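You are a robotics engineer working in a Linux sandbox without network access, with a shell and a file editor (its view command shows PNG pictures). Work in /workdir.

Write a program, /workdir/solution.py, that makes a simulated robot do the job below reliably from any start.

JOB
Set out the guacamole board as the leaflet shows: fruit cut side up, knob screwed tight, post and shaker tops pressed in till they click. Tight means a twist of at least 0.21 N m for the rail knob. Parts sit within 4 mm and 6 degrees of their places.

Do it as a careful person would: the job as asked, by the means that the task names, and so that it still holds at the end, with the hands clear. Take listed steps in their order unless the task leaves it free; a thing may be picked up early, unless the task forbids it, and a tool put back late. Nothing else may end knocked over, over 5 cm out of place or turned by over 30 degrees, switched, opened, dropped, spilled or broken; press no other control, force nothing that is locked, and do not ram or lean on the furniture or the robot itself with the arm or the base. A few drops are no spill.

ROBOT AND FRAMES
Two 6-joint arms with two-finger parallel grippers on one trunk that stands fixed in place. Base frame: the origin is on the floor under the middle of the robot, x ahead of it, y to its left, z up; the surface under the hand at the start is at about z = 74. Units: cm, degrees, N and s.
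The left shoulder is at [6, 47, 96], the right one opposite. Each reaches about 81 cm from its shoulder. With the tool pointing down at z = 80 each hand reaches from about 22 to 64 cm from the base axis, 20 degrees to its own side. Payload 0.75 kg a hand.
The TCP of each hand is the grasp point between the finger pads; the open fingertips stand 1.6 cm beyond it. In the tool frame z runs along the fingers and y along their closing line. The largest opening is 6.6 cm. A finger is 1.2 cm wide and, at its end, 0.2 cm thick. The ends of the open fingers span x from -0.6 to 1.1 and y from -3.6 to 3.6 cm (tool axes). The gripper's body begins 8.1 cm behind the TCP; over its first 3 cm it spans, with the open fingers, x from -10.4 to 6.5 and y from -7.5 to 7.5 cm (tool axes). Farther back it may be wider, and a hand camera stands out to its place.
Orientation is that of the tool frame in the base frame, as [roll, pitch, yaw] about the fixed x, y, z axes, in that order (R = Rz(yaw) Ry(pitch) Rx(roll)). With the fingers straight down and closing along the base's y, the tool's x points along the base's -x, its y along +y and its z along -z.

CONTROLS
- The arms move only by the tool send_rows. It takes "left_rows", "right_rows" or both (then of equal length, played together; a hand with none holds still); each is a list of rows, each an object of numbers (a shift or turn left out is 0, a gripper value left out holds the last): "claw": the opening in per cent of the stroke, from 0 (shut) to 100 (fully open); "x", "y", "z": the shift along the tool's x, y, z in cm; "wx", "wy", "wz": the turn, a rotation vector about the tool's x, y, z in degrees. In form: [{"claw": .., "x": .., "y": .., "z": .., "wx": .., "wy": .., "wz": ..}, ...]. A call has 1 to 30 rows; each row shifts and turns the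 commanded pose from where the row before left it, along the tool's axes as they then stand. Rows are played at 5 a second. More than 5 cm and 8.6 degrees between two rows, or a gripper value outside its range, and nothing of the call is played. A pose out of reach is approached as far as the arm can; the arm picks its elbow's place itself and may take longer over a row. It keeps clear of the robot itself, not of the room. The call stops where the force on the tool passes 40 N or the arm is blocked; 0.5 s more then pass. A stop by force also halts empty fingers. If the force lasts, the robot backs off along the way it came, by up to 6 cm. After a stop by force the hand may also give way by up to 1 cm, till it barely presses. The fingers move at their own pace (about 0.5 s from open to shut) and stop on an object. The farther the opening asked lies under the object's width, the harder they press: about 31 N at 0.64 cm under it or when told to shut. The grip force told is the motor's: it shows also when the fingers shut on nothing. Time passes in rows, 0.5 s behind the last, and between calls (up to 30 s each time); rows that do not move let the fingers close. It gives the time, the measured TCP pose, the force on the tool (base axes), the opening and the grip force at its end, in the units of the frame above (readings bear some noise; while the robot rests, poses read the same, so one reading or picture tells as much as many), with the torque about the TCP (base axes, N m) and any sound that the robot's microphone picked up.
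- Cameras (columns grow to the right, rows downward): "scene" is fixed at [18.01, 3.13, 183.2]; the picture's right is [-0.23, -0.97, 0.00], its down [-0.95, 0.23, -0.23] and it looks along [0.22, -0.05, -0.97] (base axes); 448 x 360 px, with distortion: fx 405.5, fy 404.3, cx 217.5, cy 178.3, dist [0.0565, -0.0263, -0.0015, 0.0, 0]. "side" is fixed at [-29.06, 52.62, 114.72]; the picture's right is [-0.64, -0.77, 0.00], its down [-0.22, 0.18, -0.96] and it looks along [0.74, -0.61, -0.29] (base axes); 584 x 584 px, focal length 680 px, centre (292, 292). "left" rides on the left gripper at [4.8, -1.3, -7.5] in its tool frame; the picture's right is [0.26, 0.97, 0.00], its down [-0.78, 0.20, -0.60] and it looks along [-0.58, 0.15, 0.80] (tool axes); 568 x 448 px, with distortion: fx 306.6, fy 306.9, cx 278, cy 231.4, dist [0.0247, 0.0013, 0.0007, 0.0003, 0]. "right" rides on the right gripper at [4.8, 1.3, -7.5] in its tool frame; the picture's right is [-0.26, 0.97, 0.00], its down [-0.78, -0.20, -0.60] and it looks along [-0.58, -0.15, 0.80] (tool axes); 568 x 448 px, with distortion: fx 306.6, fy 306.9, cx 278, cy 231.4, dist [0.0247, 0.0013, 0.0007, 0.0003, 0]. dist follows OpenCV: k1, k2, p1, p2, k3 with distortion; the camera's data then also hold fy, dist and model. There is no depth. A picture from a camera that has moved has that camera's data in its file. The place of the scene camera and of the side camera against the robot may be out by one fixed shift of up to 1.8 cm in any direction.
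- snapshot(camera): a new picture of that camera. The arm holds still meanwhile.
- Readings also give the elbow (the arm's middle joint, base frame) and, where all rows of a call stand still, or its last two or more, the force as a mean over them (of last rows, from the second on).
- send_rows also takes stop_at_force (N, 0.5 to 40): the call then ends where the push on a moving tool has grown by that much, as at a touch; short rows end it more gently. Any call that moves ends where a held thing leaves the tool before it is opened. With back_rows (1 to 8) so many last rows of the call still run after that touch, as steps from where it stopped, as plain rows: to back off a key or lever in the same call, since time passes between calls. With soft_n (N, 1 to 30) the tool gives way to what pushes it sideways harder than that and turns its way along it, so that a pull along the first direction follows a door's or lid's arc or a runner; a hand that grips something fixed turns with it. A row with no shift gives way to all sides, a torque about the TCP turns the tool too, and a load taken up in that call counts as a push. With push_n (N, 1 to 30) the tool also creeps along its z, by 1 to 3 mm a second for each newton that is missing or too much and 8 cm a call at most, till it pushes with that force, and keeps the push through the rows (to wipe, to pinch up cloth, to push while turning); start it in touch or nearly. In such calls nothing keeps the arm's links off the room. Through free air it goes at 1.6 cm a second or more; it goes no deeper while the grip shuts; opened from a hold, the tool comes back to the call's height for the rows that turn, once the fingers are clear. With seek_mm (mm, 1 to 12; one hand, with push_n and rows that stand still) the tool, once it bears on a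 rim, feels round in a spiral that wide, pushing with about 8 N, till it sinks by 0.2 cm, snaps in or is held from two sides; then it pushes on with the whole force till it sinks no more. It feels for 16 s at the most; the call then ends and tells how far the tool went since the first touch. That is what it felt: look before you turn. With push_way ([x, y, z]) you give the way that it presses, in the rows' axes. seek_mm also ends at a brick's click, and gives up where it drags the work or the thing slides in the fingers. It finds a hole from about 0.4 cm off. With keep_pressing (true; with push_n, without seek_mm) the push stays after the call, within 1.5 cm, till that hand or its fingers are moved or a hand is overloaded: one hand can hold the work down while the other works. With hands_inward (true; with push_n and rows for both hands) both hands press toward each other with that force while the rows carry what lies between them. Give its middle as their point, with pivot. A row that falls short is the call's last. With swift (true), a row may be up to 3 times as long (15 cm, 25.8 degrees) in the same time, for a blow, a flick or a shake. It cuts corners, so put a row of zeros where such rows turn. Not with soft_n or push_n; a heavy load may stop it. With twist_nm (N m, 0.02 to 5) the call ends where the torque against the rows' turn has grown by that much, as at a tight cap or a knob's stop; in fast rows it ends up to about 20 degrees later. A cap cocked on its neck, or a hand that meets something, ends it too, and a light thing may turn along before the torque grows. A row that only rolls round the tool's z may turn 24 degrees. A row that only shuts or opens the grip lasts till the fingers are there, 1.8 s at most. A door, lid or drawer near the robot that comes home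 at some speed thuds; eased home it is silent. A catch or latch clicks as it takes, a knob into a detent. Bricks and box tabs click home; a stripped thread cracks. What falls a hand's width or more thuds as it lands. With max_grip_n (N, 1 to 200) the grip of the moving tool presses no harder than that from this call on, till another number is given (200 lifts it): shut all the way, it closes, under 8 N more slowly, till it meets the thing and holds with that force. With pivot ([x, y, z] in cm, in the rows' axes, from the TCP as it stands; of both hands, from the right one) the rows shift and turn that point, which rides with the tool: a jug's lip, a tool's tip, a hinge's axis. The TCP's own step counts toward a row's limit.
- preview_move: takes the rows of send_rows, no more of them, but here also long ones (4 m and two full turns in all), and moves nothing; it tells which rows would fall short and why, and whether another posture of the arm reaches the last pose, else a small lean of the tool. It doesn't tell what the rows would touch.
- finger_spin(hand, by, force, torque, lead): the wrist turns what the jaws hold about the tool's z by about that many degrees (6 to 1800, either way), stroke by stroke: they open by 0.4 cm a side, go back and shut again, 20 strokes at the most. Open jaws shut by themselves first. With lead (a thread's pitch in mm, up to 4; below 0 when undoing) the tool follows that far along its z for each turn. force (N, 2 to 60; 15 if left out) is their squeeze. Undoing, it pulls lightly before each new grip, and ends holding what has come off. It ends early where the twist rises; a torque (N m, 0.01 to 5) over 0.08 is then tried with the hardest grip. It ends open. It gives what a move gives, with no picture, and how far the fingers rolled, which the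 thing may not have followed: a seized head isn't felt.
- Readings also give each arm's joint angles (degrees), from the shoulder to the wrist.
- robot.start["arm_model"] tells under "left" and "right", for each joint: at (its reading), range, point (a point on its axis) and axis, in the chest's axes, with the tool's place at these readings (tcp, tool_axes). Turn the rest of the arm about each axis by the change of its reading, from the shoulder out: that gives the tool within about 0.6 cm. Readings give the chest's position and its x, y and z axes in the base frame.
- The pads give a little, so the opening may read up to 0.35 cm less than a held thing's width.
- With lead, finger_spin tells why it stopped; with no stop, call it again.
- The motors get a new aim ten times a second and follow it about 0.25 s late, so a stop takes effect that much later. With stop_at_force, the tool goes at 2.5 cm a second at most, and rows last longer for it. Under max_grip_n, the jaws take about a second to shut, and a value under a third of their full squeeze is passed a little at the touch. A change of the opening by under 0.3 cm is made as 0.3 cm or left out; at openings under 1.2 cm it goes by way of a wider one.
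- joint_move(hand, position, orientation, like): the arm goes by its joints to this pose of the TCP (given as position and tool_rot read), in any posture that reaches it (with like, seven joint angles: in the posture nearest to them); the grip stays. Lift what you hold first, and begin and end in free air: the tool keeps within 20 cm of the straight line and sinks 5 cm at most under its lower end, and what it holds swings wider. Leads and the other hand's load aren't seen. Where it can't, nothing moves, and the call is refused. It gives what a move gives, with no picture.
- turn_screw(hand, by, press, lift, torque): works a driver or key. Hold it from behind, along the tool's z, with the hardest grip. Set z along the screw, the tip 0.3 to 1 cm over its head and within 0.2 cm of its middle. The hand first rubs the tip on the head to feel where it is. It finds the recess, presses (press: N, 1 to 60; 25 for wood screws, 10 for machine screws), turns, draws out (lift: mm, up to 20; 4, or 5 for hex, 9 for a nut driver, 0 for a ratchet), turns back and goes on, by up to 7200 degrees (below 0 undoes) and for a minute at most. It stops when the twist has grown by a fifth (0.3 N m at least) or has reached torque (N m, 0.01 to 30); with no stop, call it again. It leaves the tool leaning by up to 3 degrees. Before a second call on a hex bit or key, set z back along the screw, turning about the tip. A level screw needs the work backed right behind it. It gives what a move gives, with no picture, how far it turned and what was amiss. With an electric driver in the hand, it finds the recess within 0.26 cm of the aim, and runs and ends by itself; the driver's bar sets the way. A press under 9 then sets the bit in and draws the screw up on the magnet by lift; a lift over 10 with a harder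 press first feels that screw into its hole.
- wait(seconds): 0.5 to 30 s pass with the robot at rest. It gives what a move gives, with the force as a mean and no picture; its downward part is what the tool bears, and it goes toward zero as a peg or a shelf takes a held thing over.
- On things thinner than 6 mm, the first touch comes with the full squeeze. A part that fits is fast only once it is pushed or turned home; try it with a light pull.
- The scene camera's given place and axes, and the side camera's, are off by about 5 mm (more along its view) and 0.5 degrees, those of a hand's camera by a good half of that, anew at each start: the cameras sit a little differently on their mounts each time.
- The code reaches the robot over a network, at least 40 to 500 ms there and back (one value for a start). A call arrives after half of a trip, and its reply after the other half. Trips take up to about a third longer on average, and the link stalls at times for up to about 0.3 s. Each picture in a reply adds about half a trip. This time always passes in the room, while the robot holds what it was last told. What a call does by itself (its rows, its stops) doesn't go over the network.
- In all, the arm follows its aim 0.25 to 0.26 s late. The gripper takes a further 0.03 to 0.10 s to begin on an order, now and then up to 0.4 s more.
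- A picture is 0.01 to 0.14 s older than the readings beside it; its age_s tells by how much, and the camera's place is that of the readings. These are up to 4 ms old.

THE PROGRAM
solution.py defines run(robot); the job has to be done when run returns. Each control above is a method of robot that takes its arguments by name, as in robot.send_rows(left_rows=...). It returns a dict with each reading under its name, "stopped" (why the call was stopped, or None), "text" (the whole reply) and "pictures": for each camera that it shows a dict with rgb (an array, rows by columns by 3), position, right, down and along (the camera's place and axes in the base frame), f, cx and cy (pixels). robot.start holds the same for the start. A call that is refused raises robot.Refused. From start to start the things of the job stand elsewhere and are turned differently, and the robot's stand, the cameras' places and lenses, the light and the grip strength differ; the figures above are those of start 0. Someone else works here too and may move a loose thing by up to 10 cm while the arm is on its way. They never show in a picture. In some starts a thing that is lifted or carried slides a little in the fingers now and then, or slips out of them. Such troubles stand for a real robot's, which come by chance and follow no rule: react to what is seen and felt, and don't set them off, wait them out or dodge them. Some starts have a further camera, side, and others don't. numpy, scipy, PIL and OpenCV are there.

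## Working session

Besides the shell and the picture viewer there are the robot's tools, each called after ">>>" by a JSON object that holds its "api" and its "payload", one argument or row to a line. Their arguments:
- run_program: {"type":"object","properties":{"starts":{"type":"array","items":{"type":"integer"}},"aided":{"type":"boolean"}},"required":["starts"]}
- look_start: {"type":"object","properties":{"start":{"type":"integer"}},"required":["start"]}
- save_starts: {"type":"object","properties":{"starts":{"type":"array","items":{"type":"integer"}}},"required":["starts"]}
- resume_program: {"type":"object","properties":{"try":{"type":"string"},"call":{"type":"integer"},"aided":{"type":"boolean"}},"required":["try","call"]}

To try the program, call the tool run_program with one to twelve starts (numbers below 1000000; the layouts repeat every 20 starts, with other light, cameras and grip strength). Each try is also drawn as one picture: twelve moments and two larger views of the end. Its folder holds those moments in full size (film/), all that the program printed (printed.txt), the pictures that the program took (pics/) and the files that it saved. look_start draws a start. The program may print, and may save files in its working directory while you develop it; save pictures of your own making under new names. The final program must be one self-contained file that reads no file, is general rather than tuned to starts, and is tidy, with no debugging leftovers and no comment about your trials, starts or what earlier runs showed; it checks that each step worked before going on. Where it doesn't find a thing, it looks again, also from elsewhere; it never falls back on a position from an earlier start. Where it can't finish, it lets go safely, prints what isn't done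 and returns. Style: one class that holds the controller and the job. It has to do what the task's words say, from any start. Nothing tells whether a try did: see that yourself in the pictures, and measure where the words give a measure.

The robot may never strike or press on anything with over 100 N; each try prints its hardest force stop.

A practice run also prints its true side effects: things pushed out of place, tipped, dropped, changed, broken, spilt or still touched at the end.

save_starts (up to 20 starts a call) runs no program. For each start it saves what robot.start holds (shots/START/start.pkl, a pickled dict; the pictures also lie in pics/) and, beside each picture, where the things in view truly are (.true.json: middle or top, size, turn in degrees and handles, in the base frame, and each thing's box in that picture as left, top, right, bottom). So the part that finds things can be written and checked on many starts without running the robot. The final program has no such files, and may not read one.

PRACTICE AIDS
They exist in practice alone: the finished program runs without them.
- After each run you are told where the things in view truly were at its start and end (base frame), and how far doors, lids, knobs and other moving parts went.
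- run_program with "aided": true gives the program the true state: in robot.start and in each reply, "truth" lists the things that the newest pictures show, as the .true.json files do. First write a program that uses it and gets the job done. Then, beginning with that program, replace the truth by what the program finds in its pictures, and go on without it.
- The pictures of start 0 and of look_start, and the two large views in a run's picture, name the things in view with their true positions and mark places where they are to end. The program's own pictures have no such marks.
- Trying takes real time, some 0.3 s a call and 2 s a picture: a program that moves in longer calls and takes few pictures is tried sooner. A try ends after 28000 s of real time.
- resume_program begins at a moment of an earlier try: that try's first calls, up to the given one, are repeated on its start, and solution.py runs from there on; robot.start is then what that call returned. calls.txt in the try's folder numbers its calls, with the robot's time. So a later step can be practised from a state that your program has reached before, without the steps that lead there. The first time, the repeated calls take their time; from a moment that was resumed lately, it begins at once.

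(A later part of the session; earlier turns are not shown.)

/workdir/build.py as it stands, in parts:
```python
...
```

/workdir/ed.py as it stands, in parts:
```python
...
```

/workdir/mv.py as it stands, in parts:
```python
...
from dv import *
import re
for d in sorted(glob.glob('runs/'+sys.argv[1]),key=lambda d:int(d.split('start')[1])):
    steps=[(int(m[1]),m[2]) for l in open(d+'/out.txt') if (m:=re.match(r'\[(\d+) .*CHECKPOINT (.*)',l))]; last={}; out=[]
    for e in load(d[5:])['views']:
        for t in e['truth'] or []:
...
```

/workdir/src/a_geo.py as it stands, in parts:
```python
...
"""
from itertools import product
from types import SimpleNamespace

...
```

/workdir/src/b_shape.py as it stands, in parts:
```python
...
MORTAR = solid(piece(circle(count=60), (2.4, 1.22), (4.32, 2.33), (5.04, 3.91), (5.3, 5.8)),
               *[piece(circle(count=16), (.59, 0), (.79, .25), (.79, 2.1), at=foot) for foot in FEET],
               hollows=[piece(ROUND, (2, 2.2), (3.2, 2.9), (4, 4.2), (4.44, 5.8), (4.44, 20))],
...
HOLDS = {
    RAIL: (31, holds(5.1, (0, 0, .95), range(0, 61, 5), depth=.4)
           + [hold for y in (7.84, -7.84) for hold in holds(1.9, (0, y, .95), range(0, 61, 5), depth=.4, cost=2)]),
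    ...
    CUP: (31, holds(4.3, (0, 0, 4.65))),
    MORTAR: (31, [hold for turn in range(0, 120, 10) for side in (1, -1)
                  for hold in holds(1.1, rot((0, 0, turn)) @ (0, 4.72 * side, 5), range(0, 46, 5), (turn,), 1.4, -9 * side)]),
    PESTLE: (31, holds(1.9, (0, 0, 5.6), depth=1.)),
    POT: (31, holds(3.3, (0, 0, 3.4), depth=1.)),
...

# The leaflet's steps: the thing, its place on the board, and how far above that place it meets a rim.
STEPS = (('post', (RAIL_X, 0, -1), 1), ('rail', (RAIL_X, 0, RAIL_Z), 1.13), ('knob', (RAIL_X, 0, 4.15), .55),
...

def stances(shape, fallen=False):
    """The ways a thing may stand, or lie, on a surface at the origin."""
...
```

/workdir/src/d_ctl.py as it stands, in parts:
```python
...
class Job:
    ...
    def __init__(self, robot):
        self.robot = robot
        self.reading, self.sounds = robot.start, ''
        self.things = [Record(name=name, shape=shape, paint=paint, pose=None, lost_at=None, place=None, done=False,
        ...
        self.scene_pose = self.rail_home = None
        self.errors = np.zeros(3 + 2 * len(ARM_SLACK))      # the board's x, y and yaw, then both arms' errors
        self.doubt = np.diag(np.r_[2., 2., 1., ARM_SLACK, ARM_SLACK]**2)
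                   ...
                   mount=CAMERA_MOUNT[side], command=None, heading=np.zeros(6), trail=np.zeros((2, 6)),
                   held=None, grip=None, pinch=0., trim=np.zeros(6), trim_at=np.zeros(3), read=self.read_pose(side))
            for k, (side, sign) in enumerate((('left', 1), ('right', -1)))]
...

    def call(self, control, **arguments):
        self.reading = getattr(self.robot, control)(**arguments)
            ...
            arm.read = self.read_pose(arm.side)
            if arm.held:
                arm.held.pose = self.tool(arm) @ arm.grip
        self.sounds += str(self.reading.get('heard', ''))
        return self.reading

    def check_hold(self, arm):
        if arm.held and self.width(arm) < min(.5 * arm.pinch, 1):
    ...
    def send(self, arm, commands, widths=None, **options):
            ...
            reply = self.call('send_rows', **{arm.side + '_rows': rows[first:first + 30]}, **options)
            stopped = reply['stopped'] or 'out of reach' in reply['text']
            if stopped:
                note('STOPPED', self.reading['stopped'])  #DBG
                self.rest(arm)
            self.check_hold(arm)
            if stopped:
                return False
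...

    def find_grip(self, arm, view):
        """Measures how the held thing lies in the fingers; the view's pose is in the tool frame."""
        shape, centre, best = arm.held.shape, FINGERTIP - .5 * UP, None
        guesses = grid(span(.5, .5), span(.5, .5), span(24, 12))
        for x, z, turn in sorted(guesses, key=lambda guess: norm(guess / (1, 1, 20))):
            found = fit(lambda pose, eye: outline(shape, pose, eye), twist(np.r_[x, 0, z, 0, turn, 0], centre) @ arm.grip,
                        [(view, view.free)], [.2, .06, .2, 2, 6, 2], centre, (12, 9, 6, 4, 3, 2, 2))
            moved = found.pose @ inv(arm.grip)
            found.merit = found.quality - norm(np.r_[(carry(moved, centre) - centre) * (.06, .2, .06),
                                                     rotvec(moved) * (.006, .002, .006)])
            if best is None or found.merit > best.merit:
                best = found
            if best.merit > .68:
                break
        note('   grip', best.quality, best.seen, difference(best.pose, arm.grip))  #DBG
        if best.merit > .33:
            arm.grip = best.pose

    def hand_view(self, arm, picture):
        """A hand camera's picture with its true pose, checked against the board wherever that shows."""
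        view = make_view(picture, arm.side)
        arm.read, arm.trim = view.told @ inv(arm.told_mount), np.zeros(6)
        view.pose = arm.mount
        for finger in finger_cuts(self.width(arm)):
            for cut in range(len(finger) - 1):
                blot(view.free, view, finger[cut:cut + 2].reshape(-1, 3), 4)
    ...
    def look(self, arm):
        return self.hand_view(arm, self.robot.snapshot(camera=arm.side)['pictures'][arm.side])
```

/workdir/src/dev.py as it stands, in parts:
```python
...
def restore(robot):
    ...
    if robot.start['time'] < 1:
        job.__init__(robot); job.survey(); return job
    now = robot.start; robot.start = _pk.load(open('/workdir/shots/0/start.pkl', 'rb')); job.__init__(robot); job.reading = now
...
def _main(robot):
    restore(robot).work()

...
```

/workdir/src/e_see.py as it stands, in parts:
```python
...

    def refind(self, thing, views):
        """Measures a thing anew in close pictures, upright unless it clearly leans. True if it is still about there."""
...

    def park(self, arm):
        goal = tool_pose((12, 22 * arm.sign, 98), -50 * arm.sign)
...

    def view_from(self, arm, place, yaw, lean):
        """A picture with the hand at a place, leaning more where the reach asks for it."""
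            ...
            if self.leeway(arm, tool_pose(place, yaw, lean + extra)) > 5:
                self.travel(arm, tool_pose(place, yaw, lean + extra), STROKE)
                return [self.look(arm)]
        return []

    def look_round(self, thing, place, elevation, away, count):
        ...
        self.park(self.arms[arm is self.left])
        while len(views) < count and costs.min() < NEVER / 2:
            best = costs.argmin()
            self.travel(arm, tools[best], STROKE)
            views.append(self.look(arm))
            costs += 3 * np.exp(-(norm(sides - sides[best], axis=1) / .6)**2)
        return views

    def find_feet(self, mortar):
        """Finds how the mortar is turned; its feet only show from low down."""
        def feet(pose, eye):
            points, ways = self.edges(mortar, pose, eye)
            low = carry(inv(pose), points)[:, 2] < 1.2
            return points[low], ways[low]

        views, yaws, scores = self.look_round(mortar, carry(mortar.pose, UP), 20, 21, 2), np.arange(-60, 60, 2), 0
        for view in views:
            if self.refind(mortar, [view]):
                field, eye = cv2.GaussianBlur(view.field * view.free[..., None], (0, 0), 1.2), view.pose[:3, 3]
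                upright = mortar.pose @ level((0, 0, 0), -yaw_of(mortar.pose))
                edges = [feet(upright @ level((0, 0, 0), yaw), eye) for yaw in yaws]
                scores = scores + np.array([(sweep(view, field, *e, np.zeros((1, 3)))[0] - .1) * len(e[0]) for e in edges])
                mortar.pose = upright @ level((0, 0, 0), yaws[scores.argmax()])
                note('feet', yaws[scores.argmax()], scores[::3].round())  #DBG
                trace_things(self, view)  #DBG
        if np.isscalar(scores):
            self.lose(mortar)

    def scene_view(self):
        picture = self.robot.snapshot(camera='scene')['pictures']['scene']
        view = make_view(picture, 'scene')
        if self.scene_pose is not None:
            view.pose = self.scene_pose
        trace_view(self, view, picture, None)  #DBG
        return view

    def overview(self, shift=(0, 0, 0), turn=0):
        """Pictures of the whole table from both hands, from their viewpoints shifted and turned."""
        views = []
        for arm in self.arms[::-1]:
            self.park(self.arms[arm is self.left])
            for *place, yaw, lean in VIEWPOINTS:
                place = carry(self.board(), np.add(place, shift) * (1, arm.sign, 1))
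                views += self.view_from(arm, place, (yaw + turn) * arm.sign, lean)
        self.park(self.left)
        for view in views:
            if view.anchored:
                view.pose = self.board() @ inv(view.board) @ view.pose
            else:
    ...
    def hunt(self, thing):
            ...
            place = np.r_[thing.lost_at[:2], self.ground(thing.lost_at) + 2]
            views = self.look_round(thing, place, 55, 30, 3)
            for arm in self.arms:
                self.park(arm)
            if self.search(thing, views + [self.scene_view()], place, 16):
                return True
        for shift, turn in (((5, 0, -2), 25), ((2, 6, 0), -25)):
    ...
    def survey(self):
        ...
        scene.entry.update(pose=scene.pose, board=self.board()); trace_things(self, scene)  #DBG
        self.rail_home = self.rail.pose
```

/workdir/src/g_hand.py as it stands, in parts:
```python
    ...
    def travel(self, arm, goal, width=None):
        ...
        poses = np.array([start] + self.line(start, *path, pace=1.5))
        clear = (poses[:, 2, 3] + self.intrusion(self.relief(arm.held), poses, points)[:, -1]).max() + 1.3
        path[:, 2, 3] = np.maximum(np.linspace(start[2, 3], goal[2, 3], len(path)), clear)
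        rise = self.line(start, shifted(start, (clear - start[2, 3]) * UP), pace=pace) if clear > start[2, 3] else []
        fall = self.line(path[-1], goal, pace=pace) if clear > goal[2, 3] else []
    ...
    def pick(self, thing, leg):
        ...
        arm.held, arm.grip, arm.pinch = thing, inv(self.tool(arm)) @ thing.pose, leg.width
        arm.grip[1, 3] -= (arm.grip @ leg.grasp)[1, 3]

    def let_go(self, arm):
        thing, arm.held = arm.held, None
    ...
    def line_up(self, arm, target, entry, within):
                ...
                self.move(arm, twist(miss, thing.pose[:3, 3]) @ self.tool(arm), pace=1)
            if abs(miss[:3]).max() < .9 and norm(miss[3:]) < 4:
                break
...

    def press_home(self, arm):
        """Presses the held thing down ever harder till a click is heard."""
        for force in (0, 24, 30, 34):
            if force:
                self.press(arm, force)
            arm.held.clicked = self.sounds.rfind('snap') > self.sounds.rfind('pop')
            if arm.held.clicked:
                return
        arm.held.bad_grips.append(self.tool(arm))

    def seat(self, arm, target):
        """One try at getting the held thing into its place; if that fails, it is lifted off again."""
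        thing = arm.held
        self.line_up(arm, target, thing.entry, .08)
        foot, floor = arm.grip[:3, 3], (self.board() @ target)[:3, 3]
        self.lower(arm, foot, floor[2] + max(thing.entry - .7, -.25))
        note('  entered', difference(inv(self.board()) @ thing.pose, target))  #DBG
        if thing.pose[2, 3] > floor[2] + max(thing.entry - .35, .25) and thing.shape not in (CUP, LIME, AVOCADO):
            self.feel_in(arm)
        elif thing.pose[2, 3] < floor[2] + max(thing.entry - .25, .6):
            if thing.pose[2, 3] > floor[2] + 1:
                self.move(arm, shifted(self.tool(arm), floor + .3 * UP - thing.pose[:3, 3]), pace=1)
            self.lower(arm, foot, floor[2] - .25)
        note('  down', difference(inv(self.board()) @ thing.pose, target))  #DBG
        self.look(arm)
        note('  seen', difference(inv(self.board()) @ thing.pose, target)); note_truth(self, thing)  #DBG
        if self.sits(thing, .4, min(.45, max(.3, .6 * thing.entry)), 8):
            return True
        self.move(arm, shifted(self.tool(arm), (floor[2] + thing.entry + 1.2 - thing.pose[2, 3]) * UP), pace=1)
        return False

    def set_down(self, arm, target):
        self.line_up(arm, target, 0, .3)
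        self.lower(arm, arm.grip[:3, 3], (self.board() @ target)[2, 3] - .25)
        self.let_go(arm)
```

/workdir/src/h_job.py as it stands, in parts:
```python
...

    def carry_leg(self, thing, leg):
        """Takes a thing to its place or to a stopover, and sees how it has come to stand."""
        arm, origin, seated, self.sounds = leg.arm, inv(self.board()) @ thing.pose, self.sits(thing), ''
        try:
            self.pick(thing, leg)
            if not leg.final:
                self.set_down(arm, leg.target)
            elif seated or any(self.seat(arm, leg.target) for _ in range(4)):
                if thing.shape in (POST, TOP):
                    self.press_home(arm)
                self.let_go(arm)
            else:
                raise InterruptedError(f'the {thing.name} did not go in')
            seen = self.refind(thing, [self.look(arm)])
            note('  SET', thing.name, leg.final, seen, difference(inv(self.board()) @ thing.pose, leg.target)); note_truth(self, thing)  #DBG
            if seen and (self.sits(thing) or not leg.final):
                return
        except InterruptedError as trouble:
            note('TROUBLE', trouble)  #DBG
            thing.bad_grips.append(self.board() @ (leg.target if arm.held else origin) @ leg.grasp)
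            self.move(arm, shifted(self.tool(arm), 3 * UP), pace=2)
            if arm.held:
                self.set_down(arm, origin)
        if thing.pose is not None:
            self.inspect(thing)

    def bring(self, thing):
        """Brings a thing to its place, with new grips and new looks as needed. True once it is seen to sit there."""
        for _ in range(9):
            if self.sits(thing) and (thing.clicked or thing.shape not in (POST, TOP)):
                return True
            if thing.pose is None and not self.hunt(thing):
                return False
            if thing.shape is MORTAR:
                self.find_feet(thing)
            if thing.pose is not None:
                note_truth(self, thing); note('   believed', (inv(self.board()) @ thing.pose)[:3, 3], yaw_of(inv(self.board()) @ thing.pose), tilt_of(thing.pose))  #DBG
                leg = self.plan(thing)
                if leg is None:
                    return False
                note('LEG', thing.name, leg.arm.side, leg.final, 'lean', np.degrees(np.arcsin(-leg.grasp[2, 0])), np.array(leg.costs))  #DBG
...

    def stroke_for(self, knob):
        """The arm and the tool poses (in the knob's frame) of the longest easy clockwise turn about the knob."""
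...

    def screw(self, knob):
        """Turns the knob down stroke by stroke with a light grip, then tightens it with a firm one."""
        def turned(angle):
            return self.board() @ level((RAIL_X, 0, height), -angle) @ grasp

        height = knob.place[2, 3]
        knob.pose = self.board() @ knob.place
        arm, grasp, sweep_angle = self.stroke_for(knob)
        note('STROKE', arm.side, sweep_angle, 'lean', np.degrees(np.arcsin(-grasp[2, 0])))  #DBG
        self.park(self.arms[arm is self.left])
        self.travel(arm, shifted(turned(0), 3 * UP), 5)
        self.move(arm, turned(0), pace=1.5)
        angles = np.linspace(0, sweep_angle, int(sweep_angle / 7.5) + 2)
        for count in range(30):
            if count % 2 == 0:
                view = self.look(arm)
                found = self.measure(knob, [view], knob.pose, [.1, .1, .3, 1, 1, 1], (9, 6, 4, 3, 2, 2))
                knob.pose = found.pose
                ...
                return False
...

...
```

```bash
cd /workdir && cat > /tmp/e.py <<'E'
from ed import sub
sub('a_geo.py',"from itertools import product\n","import re\nfrom contextlib import suppress\nfrom itertools import product\n")
sub('b_shape.py',
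"(.59, 0), (.79, .25), (.79, 2.1), at=foot","(.35, 0), (.65, .15), (.83, .5), (.9, 2.1), at=foot",
("    MORTAR: (31, [hold","    PESTLE: (31"),"""    MORTAR: (31, [hold for turn in range(10, 61, 10) for side in (1, -1)      # with one foot in the camera's view
                  for hold in holds(1.1, rot((0, 0, turn * side)) @ (0, 4.65 * side, 5), range(25, 46, 5),
                                    (turn * side,), 1.4, -14 * side)]),
""",
"holds(1.9, (0, 0, 5.6), depth=1.)","holds(2., (0, 0, 5.6), depth=1.)",
("# The leaflet's steps:","def stances"),"""# The leaflet's steps: the thing, its place on the board, and the heights above that place at which it meets a rim.
STEPS = (('post', (RAIL_X, 0, -1), [1]), ('rail', (RAIL_X, 0, RAIL_Z), [2.5, 1.15]), ('knob', (RAIL_X, 0, 4.15), [.55]),
         *[(name, (RAIL_X, y, 0), [RAIL_Z + RAIL.height]) for name, y in CUP_Y.items()],
         ('mortar', (*MORTAR_AT, -1), [.9]), ('pestle', (*PESTLE_AT, -1), [.9]),
         *[(name, (*at, -1), [1]) for name, at in POT_AT.items()],
         *[('shaker top', (*at, 2.5), [.7]) for at in POT_AT.values()],
         *[('lime', (*at, -1), [.1]) for at in LIME_AT], *[('avocado', (*at, -1), [.1]) for at in AVOCADO_AT])


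""")
sub('d_ctl.py',
("        self.reading, self.sounds =","        self.errors = np.zeros"),"""        self.reading = robot.start
        self.things = [Record(name=name, shape=shape, paint=paint, pose=None, lost_at=None, place=None, done=False,
                              clicked=False, bad_grips=[], bad_sightings=[]) for name, shape, paint in THINGS]
        self.steps = []
        for name, at, entries in STEPS:
            thing = next(thing for thing in self.things if thing.name == name and thing.place is None)
            thing.place, thing.entries = level(at), entries
            self.steps.append(thing)
        self.post, self.rail, self.knob = self.steps[:3]
        self.catch = self.post                              # the part whose catch would be heard just now
        self.scene_pose = self.scene_colours = self.rail_home = None
""",
("    def call(self, control","    def check_hold"),'''    def ask(self, control, **arguments):
        """Calls one of the robot's controls, and heeds a catch that is heard to take or to let go."""
        try:
            reply = getattr(self.robot, control)(**arguments)
        except self.robot.Refused as refusal:
            raise InterruptedError(f'the robot refused a call: {refusal}') from refusal
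        for sound in re.findall('snap|pop', str(reply.get('heard'))):
            self.catch.clicked = sound == 'snap'
        return reply

    def call(self, control, **arguments):
        self.reading = self.ask(control, **arguments)
        for arm in self.arms:
            arm.read = self.read_pose(arm.side)
            if arm.held:
                arm.held.pose = self.tool(arm) @ arm.grip
        return self.reading

''',
("    def find_grip(self","    def hand_view"),'''    def find_grip(self, arm, view):
        """Measures how the held thing lies in the fingers."""
        def edges_of(grip, eye):
            points, ways = self.edges(thing, tool @ grip, carry(tool, eye))
            return carry(inv(tool), points), ways @ tool[:3, :3]

        def fitted(grip):
            found = fit(edges_of, grip, [(view, view.free)], [.2, .06, .2, 2, 6, 2], centre, (12, 9, 6, 4, 3, 2, 2))
            moved = found.pose @ inv(arm.grip)
            found.merit = found.quality - norm(np.r_[(carry(moved, centre) - centre) * (.06, .2, .06),
                                                     rotvec(moved) * (.006, .002, .006)])
            return found

        thing, tool, centre, view.pose = arm.held, self.tool(arm), FINGERTIP - .5 * UP, arm.mount
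        best = fitted(arm.grip)
        for x, z, turn in sorted(grid(span(.5, .5), span(.5, .5), span(24, 12)), key=lambda g: norm(g / (1, 1, 20)))[1:]:
            if best.merit < .68:
                best = max(best, fitted(twist(np.r_[x, 0, z, 0, turn, 0], centre) @ arm.grip), key=lambda f: f.merit)
        note('   grip', best.quality, best.seen, difference(best.pose, arm.grip))  #DBG
        grip = fitted(best.pose).pose if best.merit > .33 else arm.grip
        view.pose = tool @ arm.mount
        thing.pose = self.turned_right(thing, view, tool @ grip, tool @ arm.grip)
        arm.grip = inv(tool) @ thing.pose

''',
"""        if arm.held:
            self.find_grip(arm, view)
            arm.held.pose = tool @ arm.grip
""","""        if arm.held:
            self.find_grip(arm, view)
""",
"self.robot.snapshot(camera=arm.side)","self.ask('snapshot', camera=arm.side)")
sub('e_see.py',
("    def refind(self","    def park"),'''    def feet_scores(self, mortar, view, pose, turns):
        """How well the mortar's feet match a picture, for each of some turns about its axis."""
        field, scores = cv2.GaussianBlur(view.field * view.free[..., None], (0, 0), 1.2), []
        for turn in turns:
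            points, ways = self.edges(mortar, pose @ level((0, 0, 0), turn), view.pose[:3, 3])
            low = carry(inv(pose), points)[:, 2] < 1.15
            scores.append((sweep(view, field, points[low], ways[low], np.zeros((1, 3)))[0] - .1) * low.sum())
        return np.array(scores)

    def turned_right(self, thing, view, pose, before):
        """A newly fitted pose. The mortar's bowl tells nothing of its turn, which is taken from its feet or kept."""
        if thing.shape is not MORTAR:
            return pose
        pose, turns = pose @ level((0, 0, 0), -yaw_of(inv(before) @ pose)), span(15, 1)
        scores = np.convolve(self.feet_scores(thing, view, pose, turns), (.25, .5, .25), 'same') - .03 * abs(turns)
        note('   feet', turns[scores.argmax()], scores.max())  #DBG
        return pose @ level((0, 0, 0), turns[scores.argmax()] * (scores.max() > 1.2))

    def refind(self, thing, views):
        """Measures a thing anew in close pictures, upright unless it clearly leans. True if it is still about there."""
        if not views:
            return False
        shifts, scores = grid(span(1.5, .15), span(1.5, .15), span(.4, .4)), 0
        for view in views:
            points, ways = self.edges(thing, thing.pose, view.pose[:3, 3])
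            field = cv2.GaussianBlur(view.field * view.free[..., None], (0, 0), 3)
            scores = scores + sweep(view, field, points, ways, shifts)
        shifts, found = [np.zeros(3), shifts[np.argmax(scores)]], []
        if thing is self.rail and not self.sits(thing):     # its holes look alike
            shifts += [shifts[1] + along * thing.pose[:3, 1] for along in (-9.4, -6.2, 6.2, 9.4)]
        for shift, (pose, tilt) in product(shifts, ((levelled(thing.pose), .3), (thing.pose, 5))):
            one = self.measure(thing, views, shifted(pose, shift), [.4, .4, .15, tilt, tilt, 4], (12, 9, 6, 4, 3, 2, 2))
            if tilt < 1:
                one.pose = levelled(one.pose)
            one.merit = (one.quality * one.support / (one.support + 4) - .01 * tilt
                         - min(.08, norm((one.pose - thing.pose)[:3, 3] * (.03, .03, .1))))
            found.append(one)
        best = max(found, key=lambda entry: entry.merit)
        note('  refind', thing.name, np.array([f.merit for f in found]), difference(best.pose, thing.pose), 'like', best.like)  #DBG
        if best.merit > .36:
            thing.pose = self.turned_right(thing, views[-1], best.pose, thing.pose)
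            trace_things(self, views[-1])  #DBG
        return best.merit > .36

''',
"""                self.travel(arm, tool_pose(place, yaw, lean + extra), STROKE)
                return [self.look(arm)]
        return []
""","""                return self.view_at(arm, tool_pose(place, yaw, lean + extra))
        return []
""",
"    def view_from(self",'''    def view_at(self, arm, pose):
        """A list with the picture from a pose of the hand; it is empty if the hand can't get there."""
        with suppress(InterruptedError):
            self.travel(arm, pose, STROKE)
            return [self.look(arm)]
        return []

    def view_from(self''',
"""            self.travel(arm, tools[best], STROKE)
            views.append(self.look(arm))
            costs += 3 * np.exp(-(norm(sides - sides[best], axis=1) / .6)**2)
""","""            views += self.view_at(arm, tools[best])
            costs += 3 * np.exp(-(norm(sides - sides[best], axis=1) / .6)**2)
""",
"""        while len(views) < count and costs.min() < NEVER / 2:
            best = costs.argmin()
""","""        for _ in range(count + 2):
            best = costs.argmin()
            if len(views) == count or costs[best] > NEVER / 2:
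                break
""",
("    def find_feet(self","    def overview"),'''    def find_feet(self, mortar):
        """Finds how the mortar is turned; its feet only show from low down."""
        turns, scores = np.arange(-60, 60, 2), 0
        for view in self.look_round(mortar, carry(mortar.pose, UP), 20, 21, 2):
            if self.refind(mortar, [view]):
                unturned = mortar.pose @ level((0, 0, 0), -yaw_of(mortar.pose))
                scores = scores + self.feet_scores(mortar, view, unturned, turns)
                mortar.pose = unturned @ level((0, 0, 0), turns[scores.argmax()])
                note('feet', turns[scores.argmax()], scores[::3].round())  #DBG
                trace_things(self, view)  #DBG
        if np.isscalar(scores):
            self.lose(mortar)

    def scene_view(self):
        """A picture from the fixed camera, with the hands out of its way."""
        for arm in self.arms:
            self.park(arm)
        picture = self.ask('snapshot', camera='scene')['pictures']['scene']
        view = make_view(picture, 'scene')
        if self.scene_pose is not None:
            view.pose = self.scene_pose
        trace_view(self, view, picture, None)  #DBG
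        return view

    def glance(self):
        """Sees from above whether the board or a waiting part has been moved, and finds it anew if so."""
        view = self.scene_view()
        found = self.fit_board(view, self.board()[:3, 3], [self.board()], [.5, .5, .01, .01, .01, 2], (3, 3, 2, 2))
        note('glance board', found.quality, found.change)  #DBG
        board = found.pose if found.quality > .35 else self.find_board(view)
        if board is not None and norm(difference(board, self.board())[[0, 1, 5]] / (.8, .8, 2.5)) > 1:
            self.shift_board(np.r_[board[:2, 3], yaw_of(board), self.errors[3:]])
            self.doubt[:3, :3] += np.diag([.5, .5, 1.])**2
        changes, self.scene_colours = norm(view.colour - self.scene_colours, axis=2), view.colour
        note('glance', [(t.name, round(float(x), 2)) for t in self.known() if not t.done and t.place is not None and (x := sample(changes, pixels(view, carry(t.pose, t.shape.points))).mean()) > .06])  #DBG
        for thing in self.steps:
            if thing.pose is not None and not thing.done:
                if sample(changes, pixels(view, carry(thing.pose, thing.shape.points))).mean() > .13:
                    self.inspect(thing)
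                    if thing.pose is None:
                        self.hunt(thing)

''',
"""            views = self.look_round(thing, place, 55, 30, 3)
            for arm in self.arms:
                self.park(arm)
            if self.search(thing, views + [self.scene_view()], place, 16):
""","""            if self.search(thing, self.look_round(thing, place, 55, 30, 3) + [self.scene_view()], place, 16):
""",
"        self.park(self.left)\n","",
"""            self.rest(arm)
            self.park(arm)
        scene =""","""            self.rest(arm)
        scene =""",
"        self.rail_home = self.rail.pose\n","        self.scene_colours, self.rail_home = scene.colour, self.rail.pose\n")
sub('g_hand.py',
"[:, -1]).max() + 1.3\n","[:, -1]).max() + 1.3\n        clear += 4 * arm.held.shape.mass if arm.held else 0\n",
"            if abs(miss[:3]).max() < .9 and norm(miss[3:]) < 4:","            if abs(miss[:3]).max() < .7 and norm(miss[3:]) < 3:",
("    def press_home","\n    def set_down"),'''    def press_home(self, arm):
        """Presses down ever harder till the catch is heard to take."""
        for force in (24, 30, 34):
            if not self.catch.clicked:
                self.press(arm, force)

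    def seat(self, arm, target):
        """One try at getting the held thing into its place; if that fails, it is lifted off again."""
        thing = arm.held
        if thing.shape is CUP and self.rail.pose is not None:
            askew = wrap(yaw_of(inv(self.board()) @ self.rail.pose), RAIL.period)
            target = shifted(target, (-.7 * np.radians(askew) * target[1, 3], 0, 0))
        for entry in thing.entries:
            self.line_up(arm, target, entry, .08)
            foot, floor = arm.grip[:3, 3], (self.board() @ target)[:3, 3]
            self.lower(arm, foot, floor[2] + max(entry - .7, -.25))
            note('  entered', difference(inv(self.board()) @ thing.pose, target))  #DBG
            stuck = thing.pose[2, 3] > floor[2] + max(entry - .35, .25)
            if stuck:
                break
        if stuck and thing.shape not in (CUP, LIME, AVOCADO):
            if entry == thing.entries[-1]:
                self.feel_in(arm)
        elif thing.pose[2, 3] < floor[2] + max(entry - .25, .6):
            if thing.pose[2, 3] > floor[2] + 1:
                self.move(arm, shifted(self.tool(arm), floor + .3 * UP - thing.pose[:3, 3]), pace=1)
            self.lower(arm, foot, floor[2] - .25)
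        note('  down', difference(inv(self.board()) @ thing.pose, target))  #DBG
        self.look(arm)
        note('  seen', difference(inv(self.board()) @ thing.pose, target)); note_truth(self, thing)  #DBG
        if self.sits(thing, .5, np.clip(.6 * thing.entries[-1], .35, .55), 8):
            return True
        self.move(arm, shifted(self.tool(arm), (floor[2] + thing.entries[0] + 1 - thing.pose[2, 3]) * UP), pace=1)
        return False
''',
"""    def set_down(self, arm, target):
        self.line_up(arm, target, 0, .3)""","""    def set_down(self, arm, target):
        self.line_up(arm, target, .4, .15)""")
sub('h_job.py',
("    def carry_leg","    def stroke_for"),'''    def carry_leg(self, thing, leg):
        """Takes a thing to its place or to a stopover. True if it is seen to stand there."""
        arm, seated = leg.arm, self.sits(thing)
        self.pick(thing, leg)
        if not leg.final:
            self.set_down(arm, leg.target)
        elif seated or any(self.seat(arm, leg.target) for _ in range(4)):
            if thing is self.catch or (thing is self.rail and norm(arm.grip[:3, 3]) < 3):
                self.press_home(arm)
            if thing is self.catch and not thing.clicked:
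                thing.bad_grips.append(self.tool(arm))
            self.let_go(arm)
        else:
            raise InterruptedError(f'the {thing.name} did not go in')
        seen = self.refind(thing, [self.look(arm)])
        note('  SET', thing.name, leg.final, seen, difference(inv(self.board()) @ thing.pose, leg.target)); note_truth(self, thing)  #DBG
        return seen and (self.sits(thing) or not leg.final)

    def back_out(self, arm):
        """Gets a hand clear after a mishap. What it holds goes back where it came from, or else straight down."""
        for _ in range(3):
            with suppress(InterruptedError):
                self.move(arm, shifted(self.tool(arm), 3 * UP), pace=2)
                if arm.held:
                    self.set_down(arm, arm.origin)
                return
        if arm.held:
            gap = -self.intrusion(self.relief(arm.held), arm.held.pose[None], arm.held.shape.points)[0, 0]
            self.move(arm, shifted(self.tool(arm), -gap * UP), pace=1)
            self.let_go(arm)

    def bring(self, thing):
        """Brings a thing to its place, with new grips and new looks as needed. True once it is seen to sit there."""
        for _ in range(9):
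            if thing.pose is None and not self.hunt(thing):
                return False
            if self.sits(thing) and (thing.clicked or thing is not self.catch):
                return True
            if thing.shape is MORTAR:
                self.find_feet(thing)
            if thing.pose is None:
                continue
            note_truth(self, thing); note('   believed', (inv(self.board()) @ thing.pose)[:3, 3], yaw_of(inv(self.board()) @ thing.pose), tilt_of(thing.pose))  #DBG
            leg = self.plan(thing)
            if leg is None:
                return False
            note('LEG', thing.name, leg.arm.side, leg.final, 'lean', np.degrees(np.arcsin(-leg.grasp[2, 0])), np.array(leg.costs))  #DBG
            planned = thing.pose @ leg.grasp
            try:
                if self.carry_leg(thing, leg):
                    continue
            except InterruptedError as trouble:
                print(f'Trying again: {trouble}.')
                note('TROUBLE', trouble)  #DBG
                thing.bad_grips.append(self.board() @ leg.target @ leg.grasp if leg.arm.held else planned)
                self.back_out(leg.arm)
            if thing.pose is not None:
                self.inspect(thing)
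        return False

''',
("    def screw(self","def run(robot)"),'''    def screw(self, knob):
        """Runs the knob down with a light grip, and tightens it with a firm one. True once it holds against that."""
        def turned(angle):
            return self.board() @ level((RAIL_X, 0, height), -angle) @ grasp

        def stroke(grip, step, limit):
            """One turn, and back with open fingers. True if the knob resisted with the limit's twist."""
            angles = np.linspace(0, sweep_angle, int(sweep_angle / step) + 2)[1:31]
            self.jaws(arm, 0, max_grip_n=grip)
            if self.width(arm) < 2.3:
                self.jaws(arm, 5)
                return False
            self.follow(arm, [shifted(turned(angle), -.4 * UP) for angle in angles], twist_nm=limit)
            resisted = 'torque' in str(self.stopped) or self.reading[arm.side + '_torque'][2] > limit
            reached = -yaw_of(self.tool(arm) @ inv(turned(0)))
            note('   turned', grip, resisted, reached, difference(turned(reached), self.tool(arm))[:3], self.width(arm), self.reading[arm.side + '_torque'], self.reading[arm.side + '_contact_force'])  #DBG
            if resisted and limit == TIGHT:
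                self.press_home(arm)
            self.jaws(arm, 5)
            self.follow(arm, [turned(angle) for angle in np.linspace(reached, 0, 3 + int(abs(reached) / 7.5))[1:]])
            return resisted

        height, seat, knob.pose = knob.place[2, 3], RAIL_Z + RAIL.height, self.board() @ knob.place
        arm, grasp, sweep_angle = self.stroke_for(knob)
        note('STROKE', arm.side, sweep_angle, 'lean', np.degrees(np.arcsin(-grasp[2, 0])))  #DBG
        self.park(self.arms[arm is self.left])
        self.travel(arm, shifted(turned(0), 3 * UP), 5)
        self.move(arm, turned(0), pace=1.5)
        firm, held_firm = False, 0
        for count in range(45):
            view = self.look(arm)
            found = self.measure(knob, [view], self.board() @ level((RAIL_X, 0, height)), [.05, .05, .3, 1, 1, 1],
                                 (9, 6, 4, 3, 2, 2))
            knob.pose = found.pose
            height = np.clip(knob.pose[2, 3] - TABLE - THICKNESS, seat, knob.place[2, 3] + .15)
            note('  knob', found.quality, (inv(self.board()) @ knob.pose)[:3, 3]); note_truth(self, knob); trace_things(self, view)  #DBG
            if held_firm == 2 or found.merit < .15:
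                break
            resisted = stroke(200, 3, TIGHT) if firm else stroke(16, 7.5, SNUG)
            held_firm = held_firm + 1 if firm and resisted else 0
            firm = resisted or count > 30
        self.move(arm, shifted(self.tool(arm), 4.5 * UP), pace=2)
        self.inspect(self.rail)
        if self.rail.pose is not None: note('  RAIL', difference(inv(self.board()) @ self.rail.pose, self.rail.place)); note_truth(self, self.rail); note_truth(self, knob)  #DBG
        return held_firm == 2 and height < seat + .45

    def do_step(self, thing):
        """One step of the leaflet. True if it is seen, heard or felt to be done."""
        self.catch = thing if thing.shape is TOP else self.post
        self.glance()
        if thing is not self.knob:
            return self.bring(thing)
        for _ in range(2):
            if not self.bring(thing):
                break
            checkpoint(self, 'screw')  #DBG
            if self.screw(thing):
                return True
            self.inspect(thing)
        return False

    def review(self):
        """Looks the board over from both sides; a part that no longer sits in its place counts as not done."""
        views = []
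        for y in (11, 4, -4, -11):
            views += self.look_round(None, carry(self.board(), (0, y, 3)), 55, 27, 2)
        for thing in self.steps[1:]:
            if thing.done and thing.pose is not None:
                if not (self.refind(thing, [view for view in views if view.anchored]) and self.sits(thing)):
                    self.inspect(thing)
                if thing.pose is not None: note('REVIEW', thing.name, self.sits(thing), difference(inv(self.board()) @ thing.pose, thing.place)); note_truth(self, thing)  #DBG
            thing.done = thing.done and self.sits(thing)
        self.knob.done = self.knob.done and self.post.clicked

    def work(self):
        """Goes through the steps that are left; those on the rail wait for the ones before them."""
        for number, thing in enumerate(self.steps):
            before = self.steps[:min(number, 3)] if number < 7 else [self.steps[number - 2]] if thing.shape is TOP else []
            if not thing.done and all(other.done for other in before):
                checkpoint(self, thing.name)  #DBG
                try:
                    thing.done = self.do_step(thing)
                except InterruptedError as trouble:
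                    print(f'The {thing.name} has to wait: {trouble}.')
                    note('WAIT', trouble)  #DBG
                    for arm in self.arms:
                        self.back_out(arm)
                note('DONE', thing.name, thing.done)  #DBG

    def run(self):
        try:
            if self.scene_pose is None:  #DBG
                self.survey()  #DBG
            else:  #DBG
                self.survey = lambda: 0  #DBG
            self.survey = lambda: 0  #DBG
            self.survey()
            for _ in range(3):
                self.work()
                checkpoint(self, 'review')  #DBG
                self.review()
                if all(thing.done for thing in self.steps):
                    break
        except InterruptedError as trouble:
            print(f'Giving up: {trouble}.')
        for arm in self.arms:
            with suppress(InterruptedError):
                if arm.held:
                    self.back_out(arm)
                self.park(arm)
        left = [thing.name for thing in self.steps if not thing.done]
        print('Not done: ' + ', '.join(left) + '.' if left else 'The board is set out.')


''')
sub('h_job.py',"""            else:  #DBG
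                self.survey = lambda: 0  #DBG
""","")
sub('d_ctl.py',"""            stopped = reply['stopped'] or 'out of reach' in reply['text']
            if stopped:""","""            self.stopped = reply['stopped'] or 'out of reach' in reply['text']
            if self.stopped:""","""            if stopped:
                return False""","""            if self.stopped:
                return False""","        self.reading = robot.start\n","        self.reading, self.stopped = robot.start, None\n",
"held=None, grip=None, pinch=0., trim=np.zeros(6), trim_at=np.zeros(3), read=self.read_pose(side))","held=None, grip=None, pinch=0., origin=None, trim=np.zeros(6), trim_at=np.zeros(3),\n                   read=self.read_pose(side))")
sub('g_hand.py',"        arm.grip[1, 3] -= (arm.grip @ leg.grasp)[1, 3]\n","        arm.grip[1, 3] -= (arm.grip @ leg.grasp)[1, 3]\n        arm.origin = inv(self.board()) @ thing.pose\n")
sub('dev.py',"job.__init__(robot); job.survey(); return job","job.__init__(robot); return job","restore(robot).work()","restore(robot).run()")
E
./py /tmp/e.py && ./build.py && cat > /tmp/t.py <<'E'
from dv import *
import os,time
lib._LOG.out=open(os.devnull,'w')
for k in range(20):
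    j=planjob(k); out=[]
    for t in j.steps:
        if t.pose is None: out.append(t.name+' ?')
        elif t.shape in (MORTAR,RAIL):
            if t.shape is MORTAR: t.pose=t.pose@level((0,0,0),k*37)
            l=j.plan(t); out.append(f"{t.name} {l and (l.arm.side,bool(l.final),float(l.width),lean_yaw(l.target@l.grasp),np.round(l.costs,1))}")
        t.pose=j.board()@t.place
    print(k,j.errors[:3],out)
E
./py /tmp/t.py
```

```text
0 [49.4  -8.3  -1.94] ["rail ('right', True, 5.1, (25, 0), array([1., 1.]))", "mortar ('left', True, 1.1, (24, 10), array([0.6, 1.2]))"]
1 [42.9 -4.   4.3] ["rail ('right', True, 5.1, (20, 0), array([0.9, 0.8]))", "mortar ('left', True, 1.1, (24, -60), array([0.7, 0.8]))"]
2 [54.5 -4.1  1.3] ["rail ('right', True, 5.1, (50, 0), array([2.3, 3.9]))", "mortar ('left', True, 1.1, (24, 10), array([0.8, 1.2]))"]
3 [48.1 -4.8  0.7] ['post ?', "rail ('right', True, 5.1, (30, 0), array([1.2, 1.4]))", "mortar ('left', True, 1.1, (24, -60), array([0.8, 0.9]))"]
4 [48.6  -7.7   4.22] ["rail ('right', True, 5.1, (25, 0), array([1.2, 1. ]))", "mortar ('left', True, 1.1, (24, -130), array([0.6, 1.3]))"]
5 [49.1 -9.  -4.7] ["rail ('right', True, 5.1, (20, 0), array([0.8, 1. ]))", "mortar ('left', True, 1.1, (24, 10), array([0.7, 1.2]))"]
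6 [54.2 -3.7  1.7] ["rail ('right', True, 5.1, (50, 0), array([2.2, 3.9]))", "mortar ('left', True, 1.1, (24, -130), array([0.6, 1.6]))"]
7 [52.9 -2.2 -0.3] ["rail ('right', True, 1.9, (30, 0), array([3.1, 4.3]))", "mortar ('left', True, 1.1, (24, -60), array([0.8, 0.9]))"]
8 [48.8 -8.8  2.3] ["rail ('right', True, 5.1, (20, 0), array([0.7, 0.9]))", "mortar ('left', True, 1.1, (24, -130), array([0.6, 1.4]))"]
9 [48.1  -7.2   0.91] ["rail ('right', True, 5.1, (25, 0), array([0.9, 1. ]))", "mortar ('left', True, 1.1, (24, 10), array([0.7, 1.2]))"]
10 [ 48.1 -11.9   5.2] ["rail ('right', True, 5.1, (15, 0), array([0.5, 0.5]))", "mortar ('left', True, 1.1, (24, -130), array([0.6, 2.2]))"]
11 [49.8  -9.6  -1.73] ["rail ('right', True, 5.1, (20, 0), array([0.6, 1. ]))", "mortar ('left', True, 1.1, (24, 10), array([1.3, 1.4]))"]
12 [48.2  -2.2   2.02] ["rail ('right', True, 1.9, (20, 0), array([2.7, 3.7]))", "mortar ('left', True, 1.1, (24, -60), array([0.7, 0.7]))"]
13 [49.7 -7.4 -1.7] ["rail ('right', True, 5.1, (25, 0), array([0.9, 1.3]))", "mortar ('left', True, 1.1, (24, 10), array([0.7, 1.1]))"]
14 [53.2  -8.5  -0.25] ["rail ('right', True, 5.1, (30, 0), array([1., 2.]))", "mortar ('left', True, 1.1, (24, 10), array([0.8, 1.6]))"]
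15 [49.8 -8.   1.7] ["rail ('right', True, 5.1, (25, 0), array([0.9, 1.1]))", "mortar ('left', True, 1.1, (24, -130), array([0.6, 1.4]))"]
16 [48.3 -7.8 -2.7] ["rail ('right', True, 5.1, (20, 0), array([0.8, 1. ]))", "mortar ('left', True, 1.1, (24, 10), array([0.9, 1.1]))"]
17 [44.7  -8.6   1.08] ["rail ('right', True, 5.1, (10, 0), array([0.4, 0.6]))", "mortar ('left', True, 1.1, (24, -130), array([0.7, 1.2]))"]
18 [50.1 -9.5  2.7] ["rail ('right', True, 5.1, (25, 0), array([0.8, 0.9]))", "mortar ('left', True, 1.1, (24, 10), array([0.6, 1.5]))"]
19 [54.7  -9.2   4.07] ["rail ('right', True, 5.1, (35, 0), array([1.2, 1.9]))", "mortar ('left', True, 1.1, (43, -60), array([1.5, 2.5]))"]
```

```bash
cd /workdir && cat > /tmp/e.py <<'E'
from ed import sub
sub('b_shape.py',"holds(5.1, (0, 0, .95), range(0, 61, 5)","holds(5.1, (0, 0, .95), range(0, 41, 5)")
E
./py /tmp/e.py && ./build.py && ./py /tmp/t.py | grep -E '^(2|6) '
```

```text
2 [54.5 -4.1  1.3] ["rail ('right', True, 1.9, (30, 0), array([3.1, 4.4]))", "mortar ('left', True, 1.1, (24, 10), array([0.8, 1.2]))"]
6 [54.2 -3.7  1.7] ["rail ('right', True, 1.9, (30, 0), array([2.9, 4.4]))", "mortar ('left', True, 1.1, (24, -130), array([0.6, 1.6]))"]
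```

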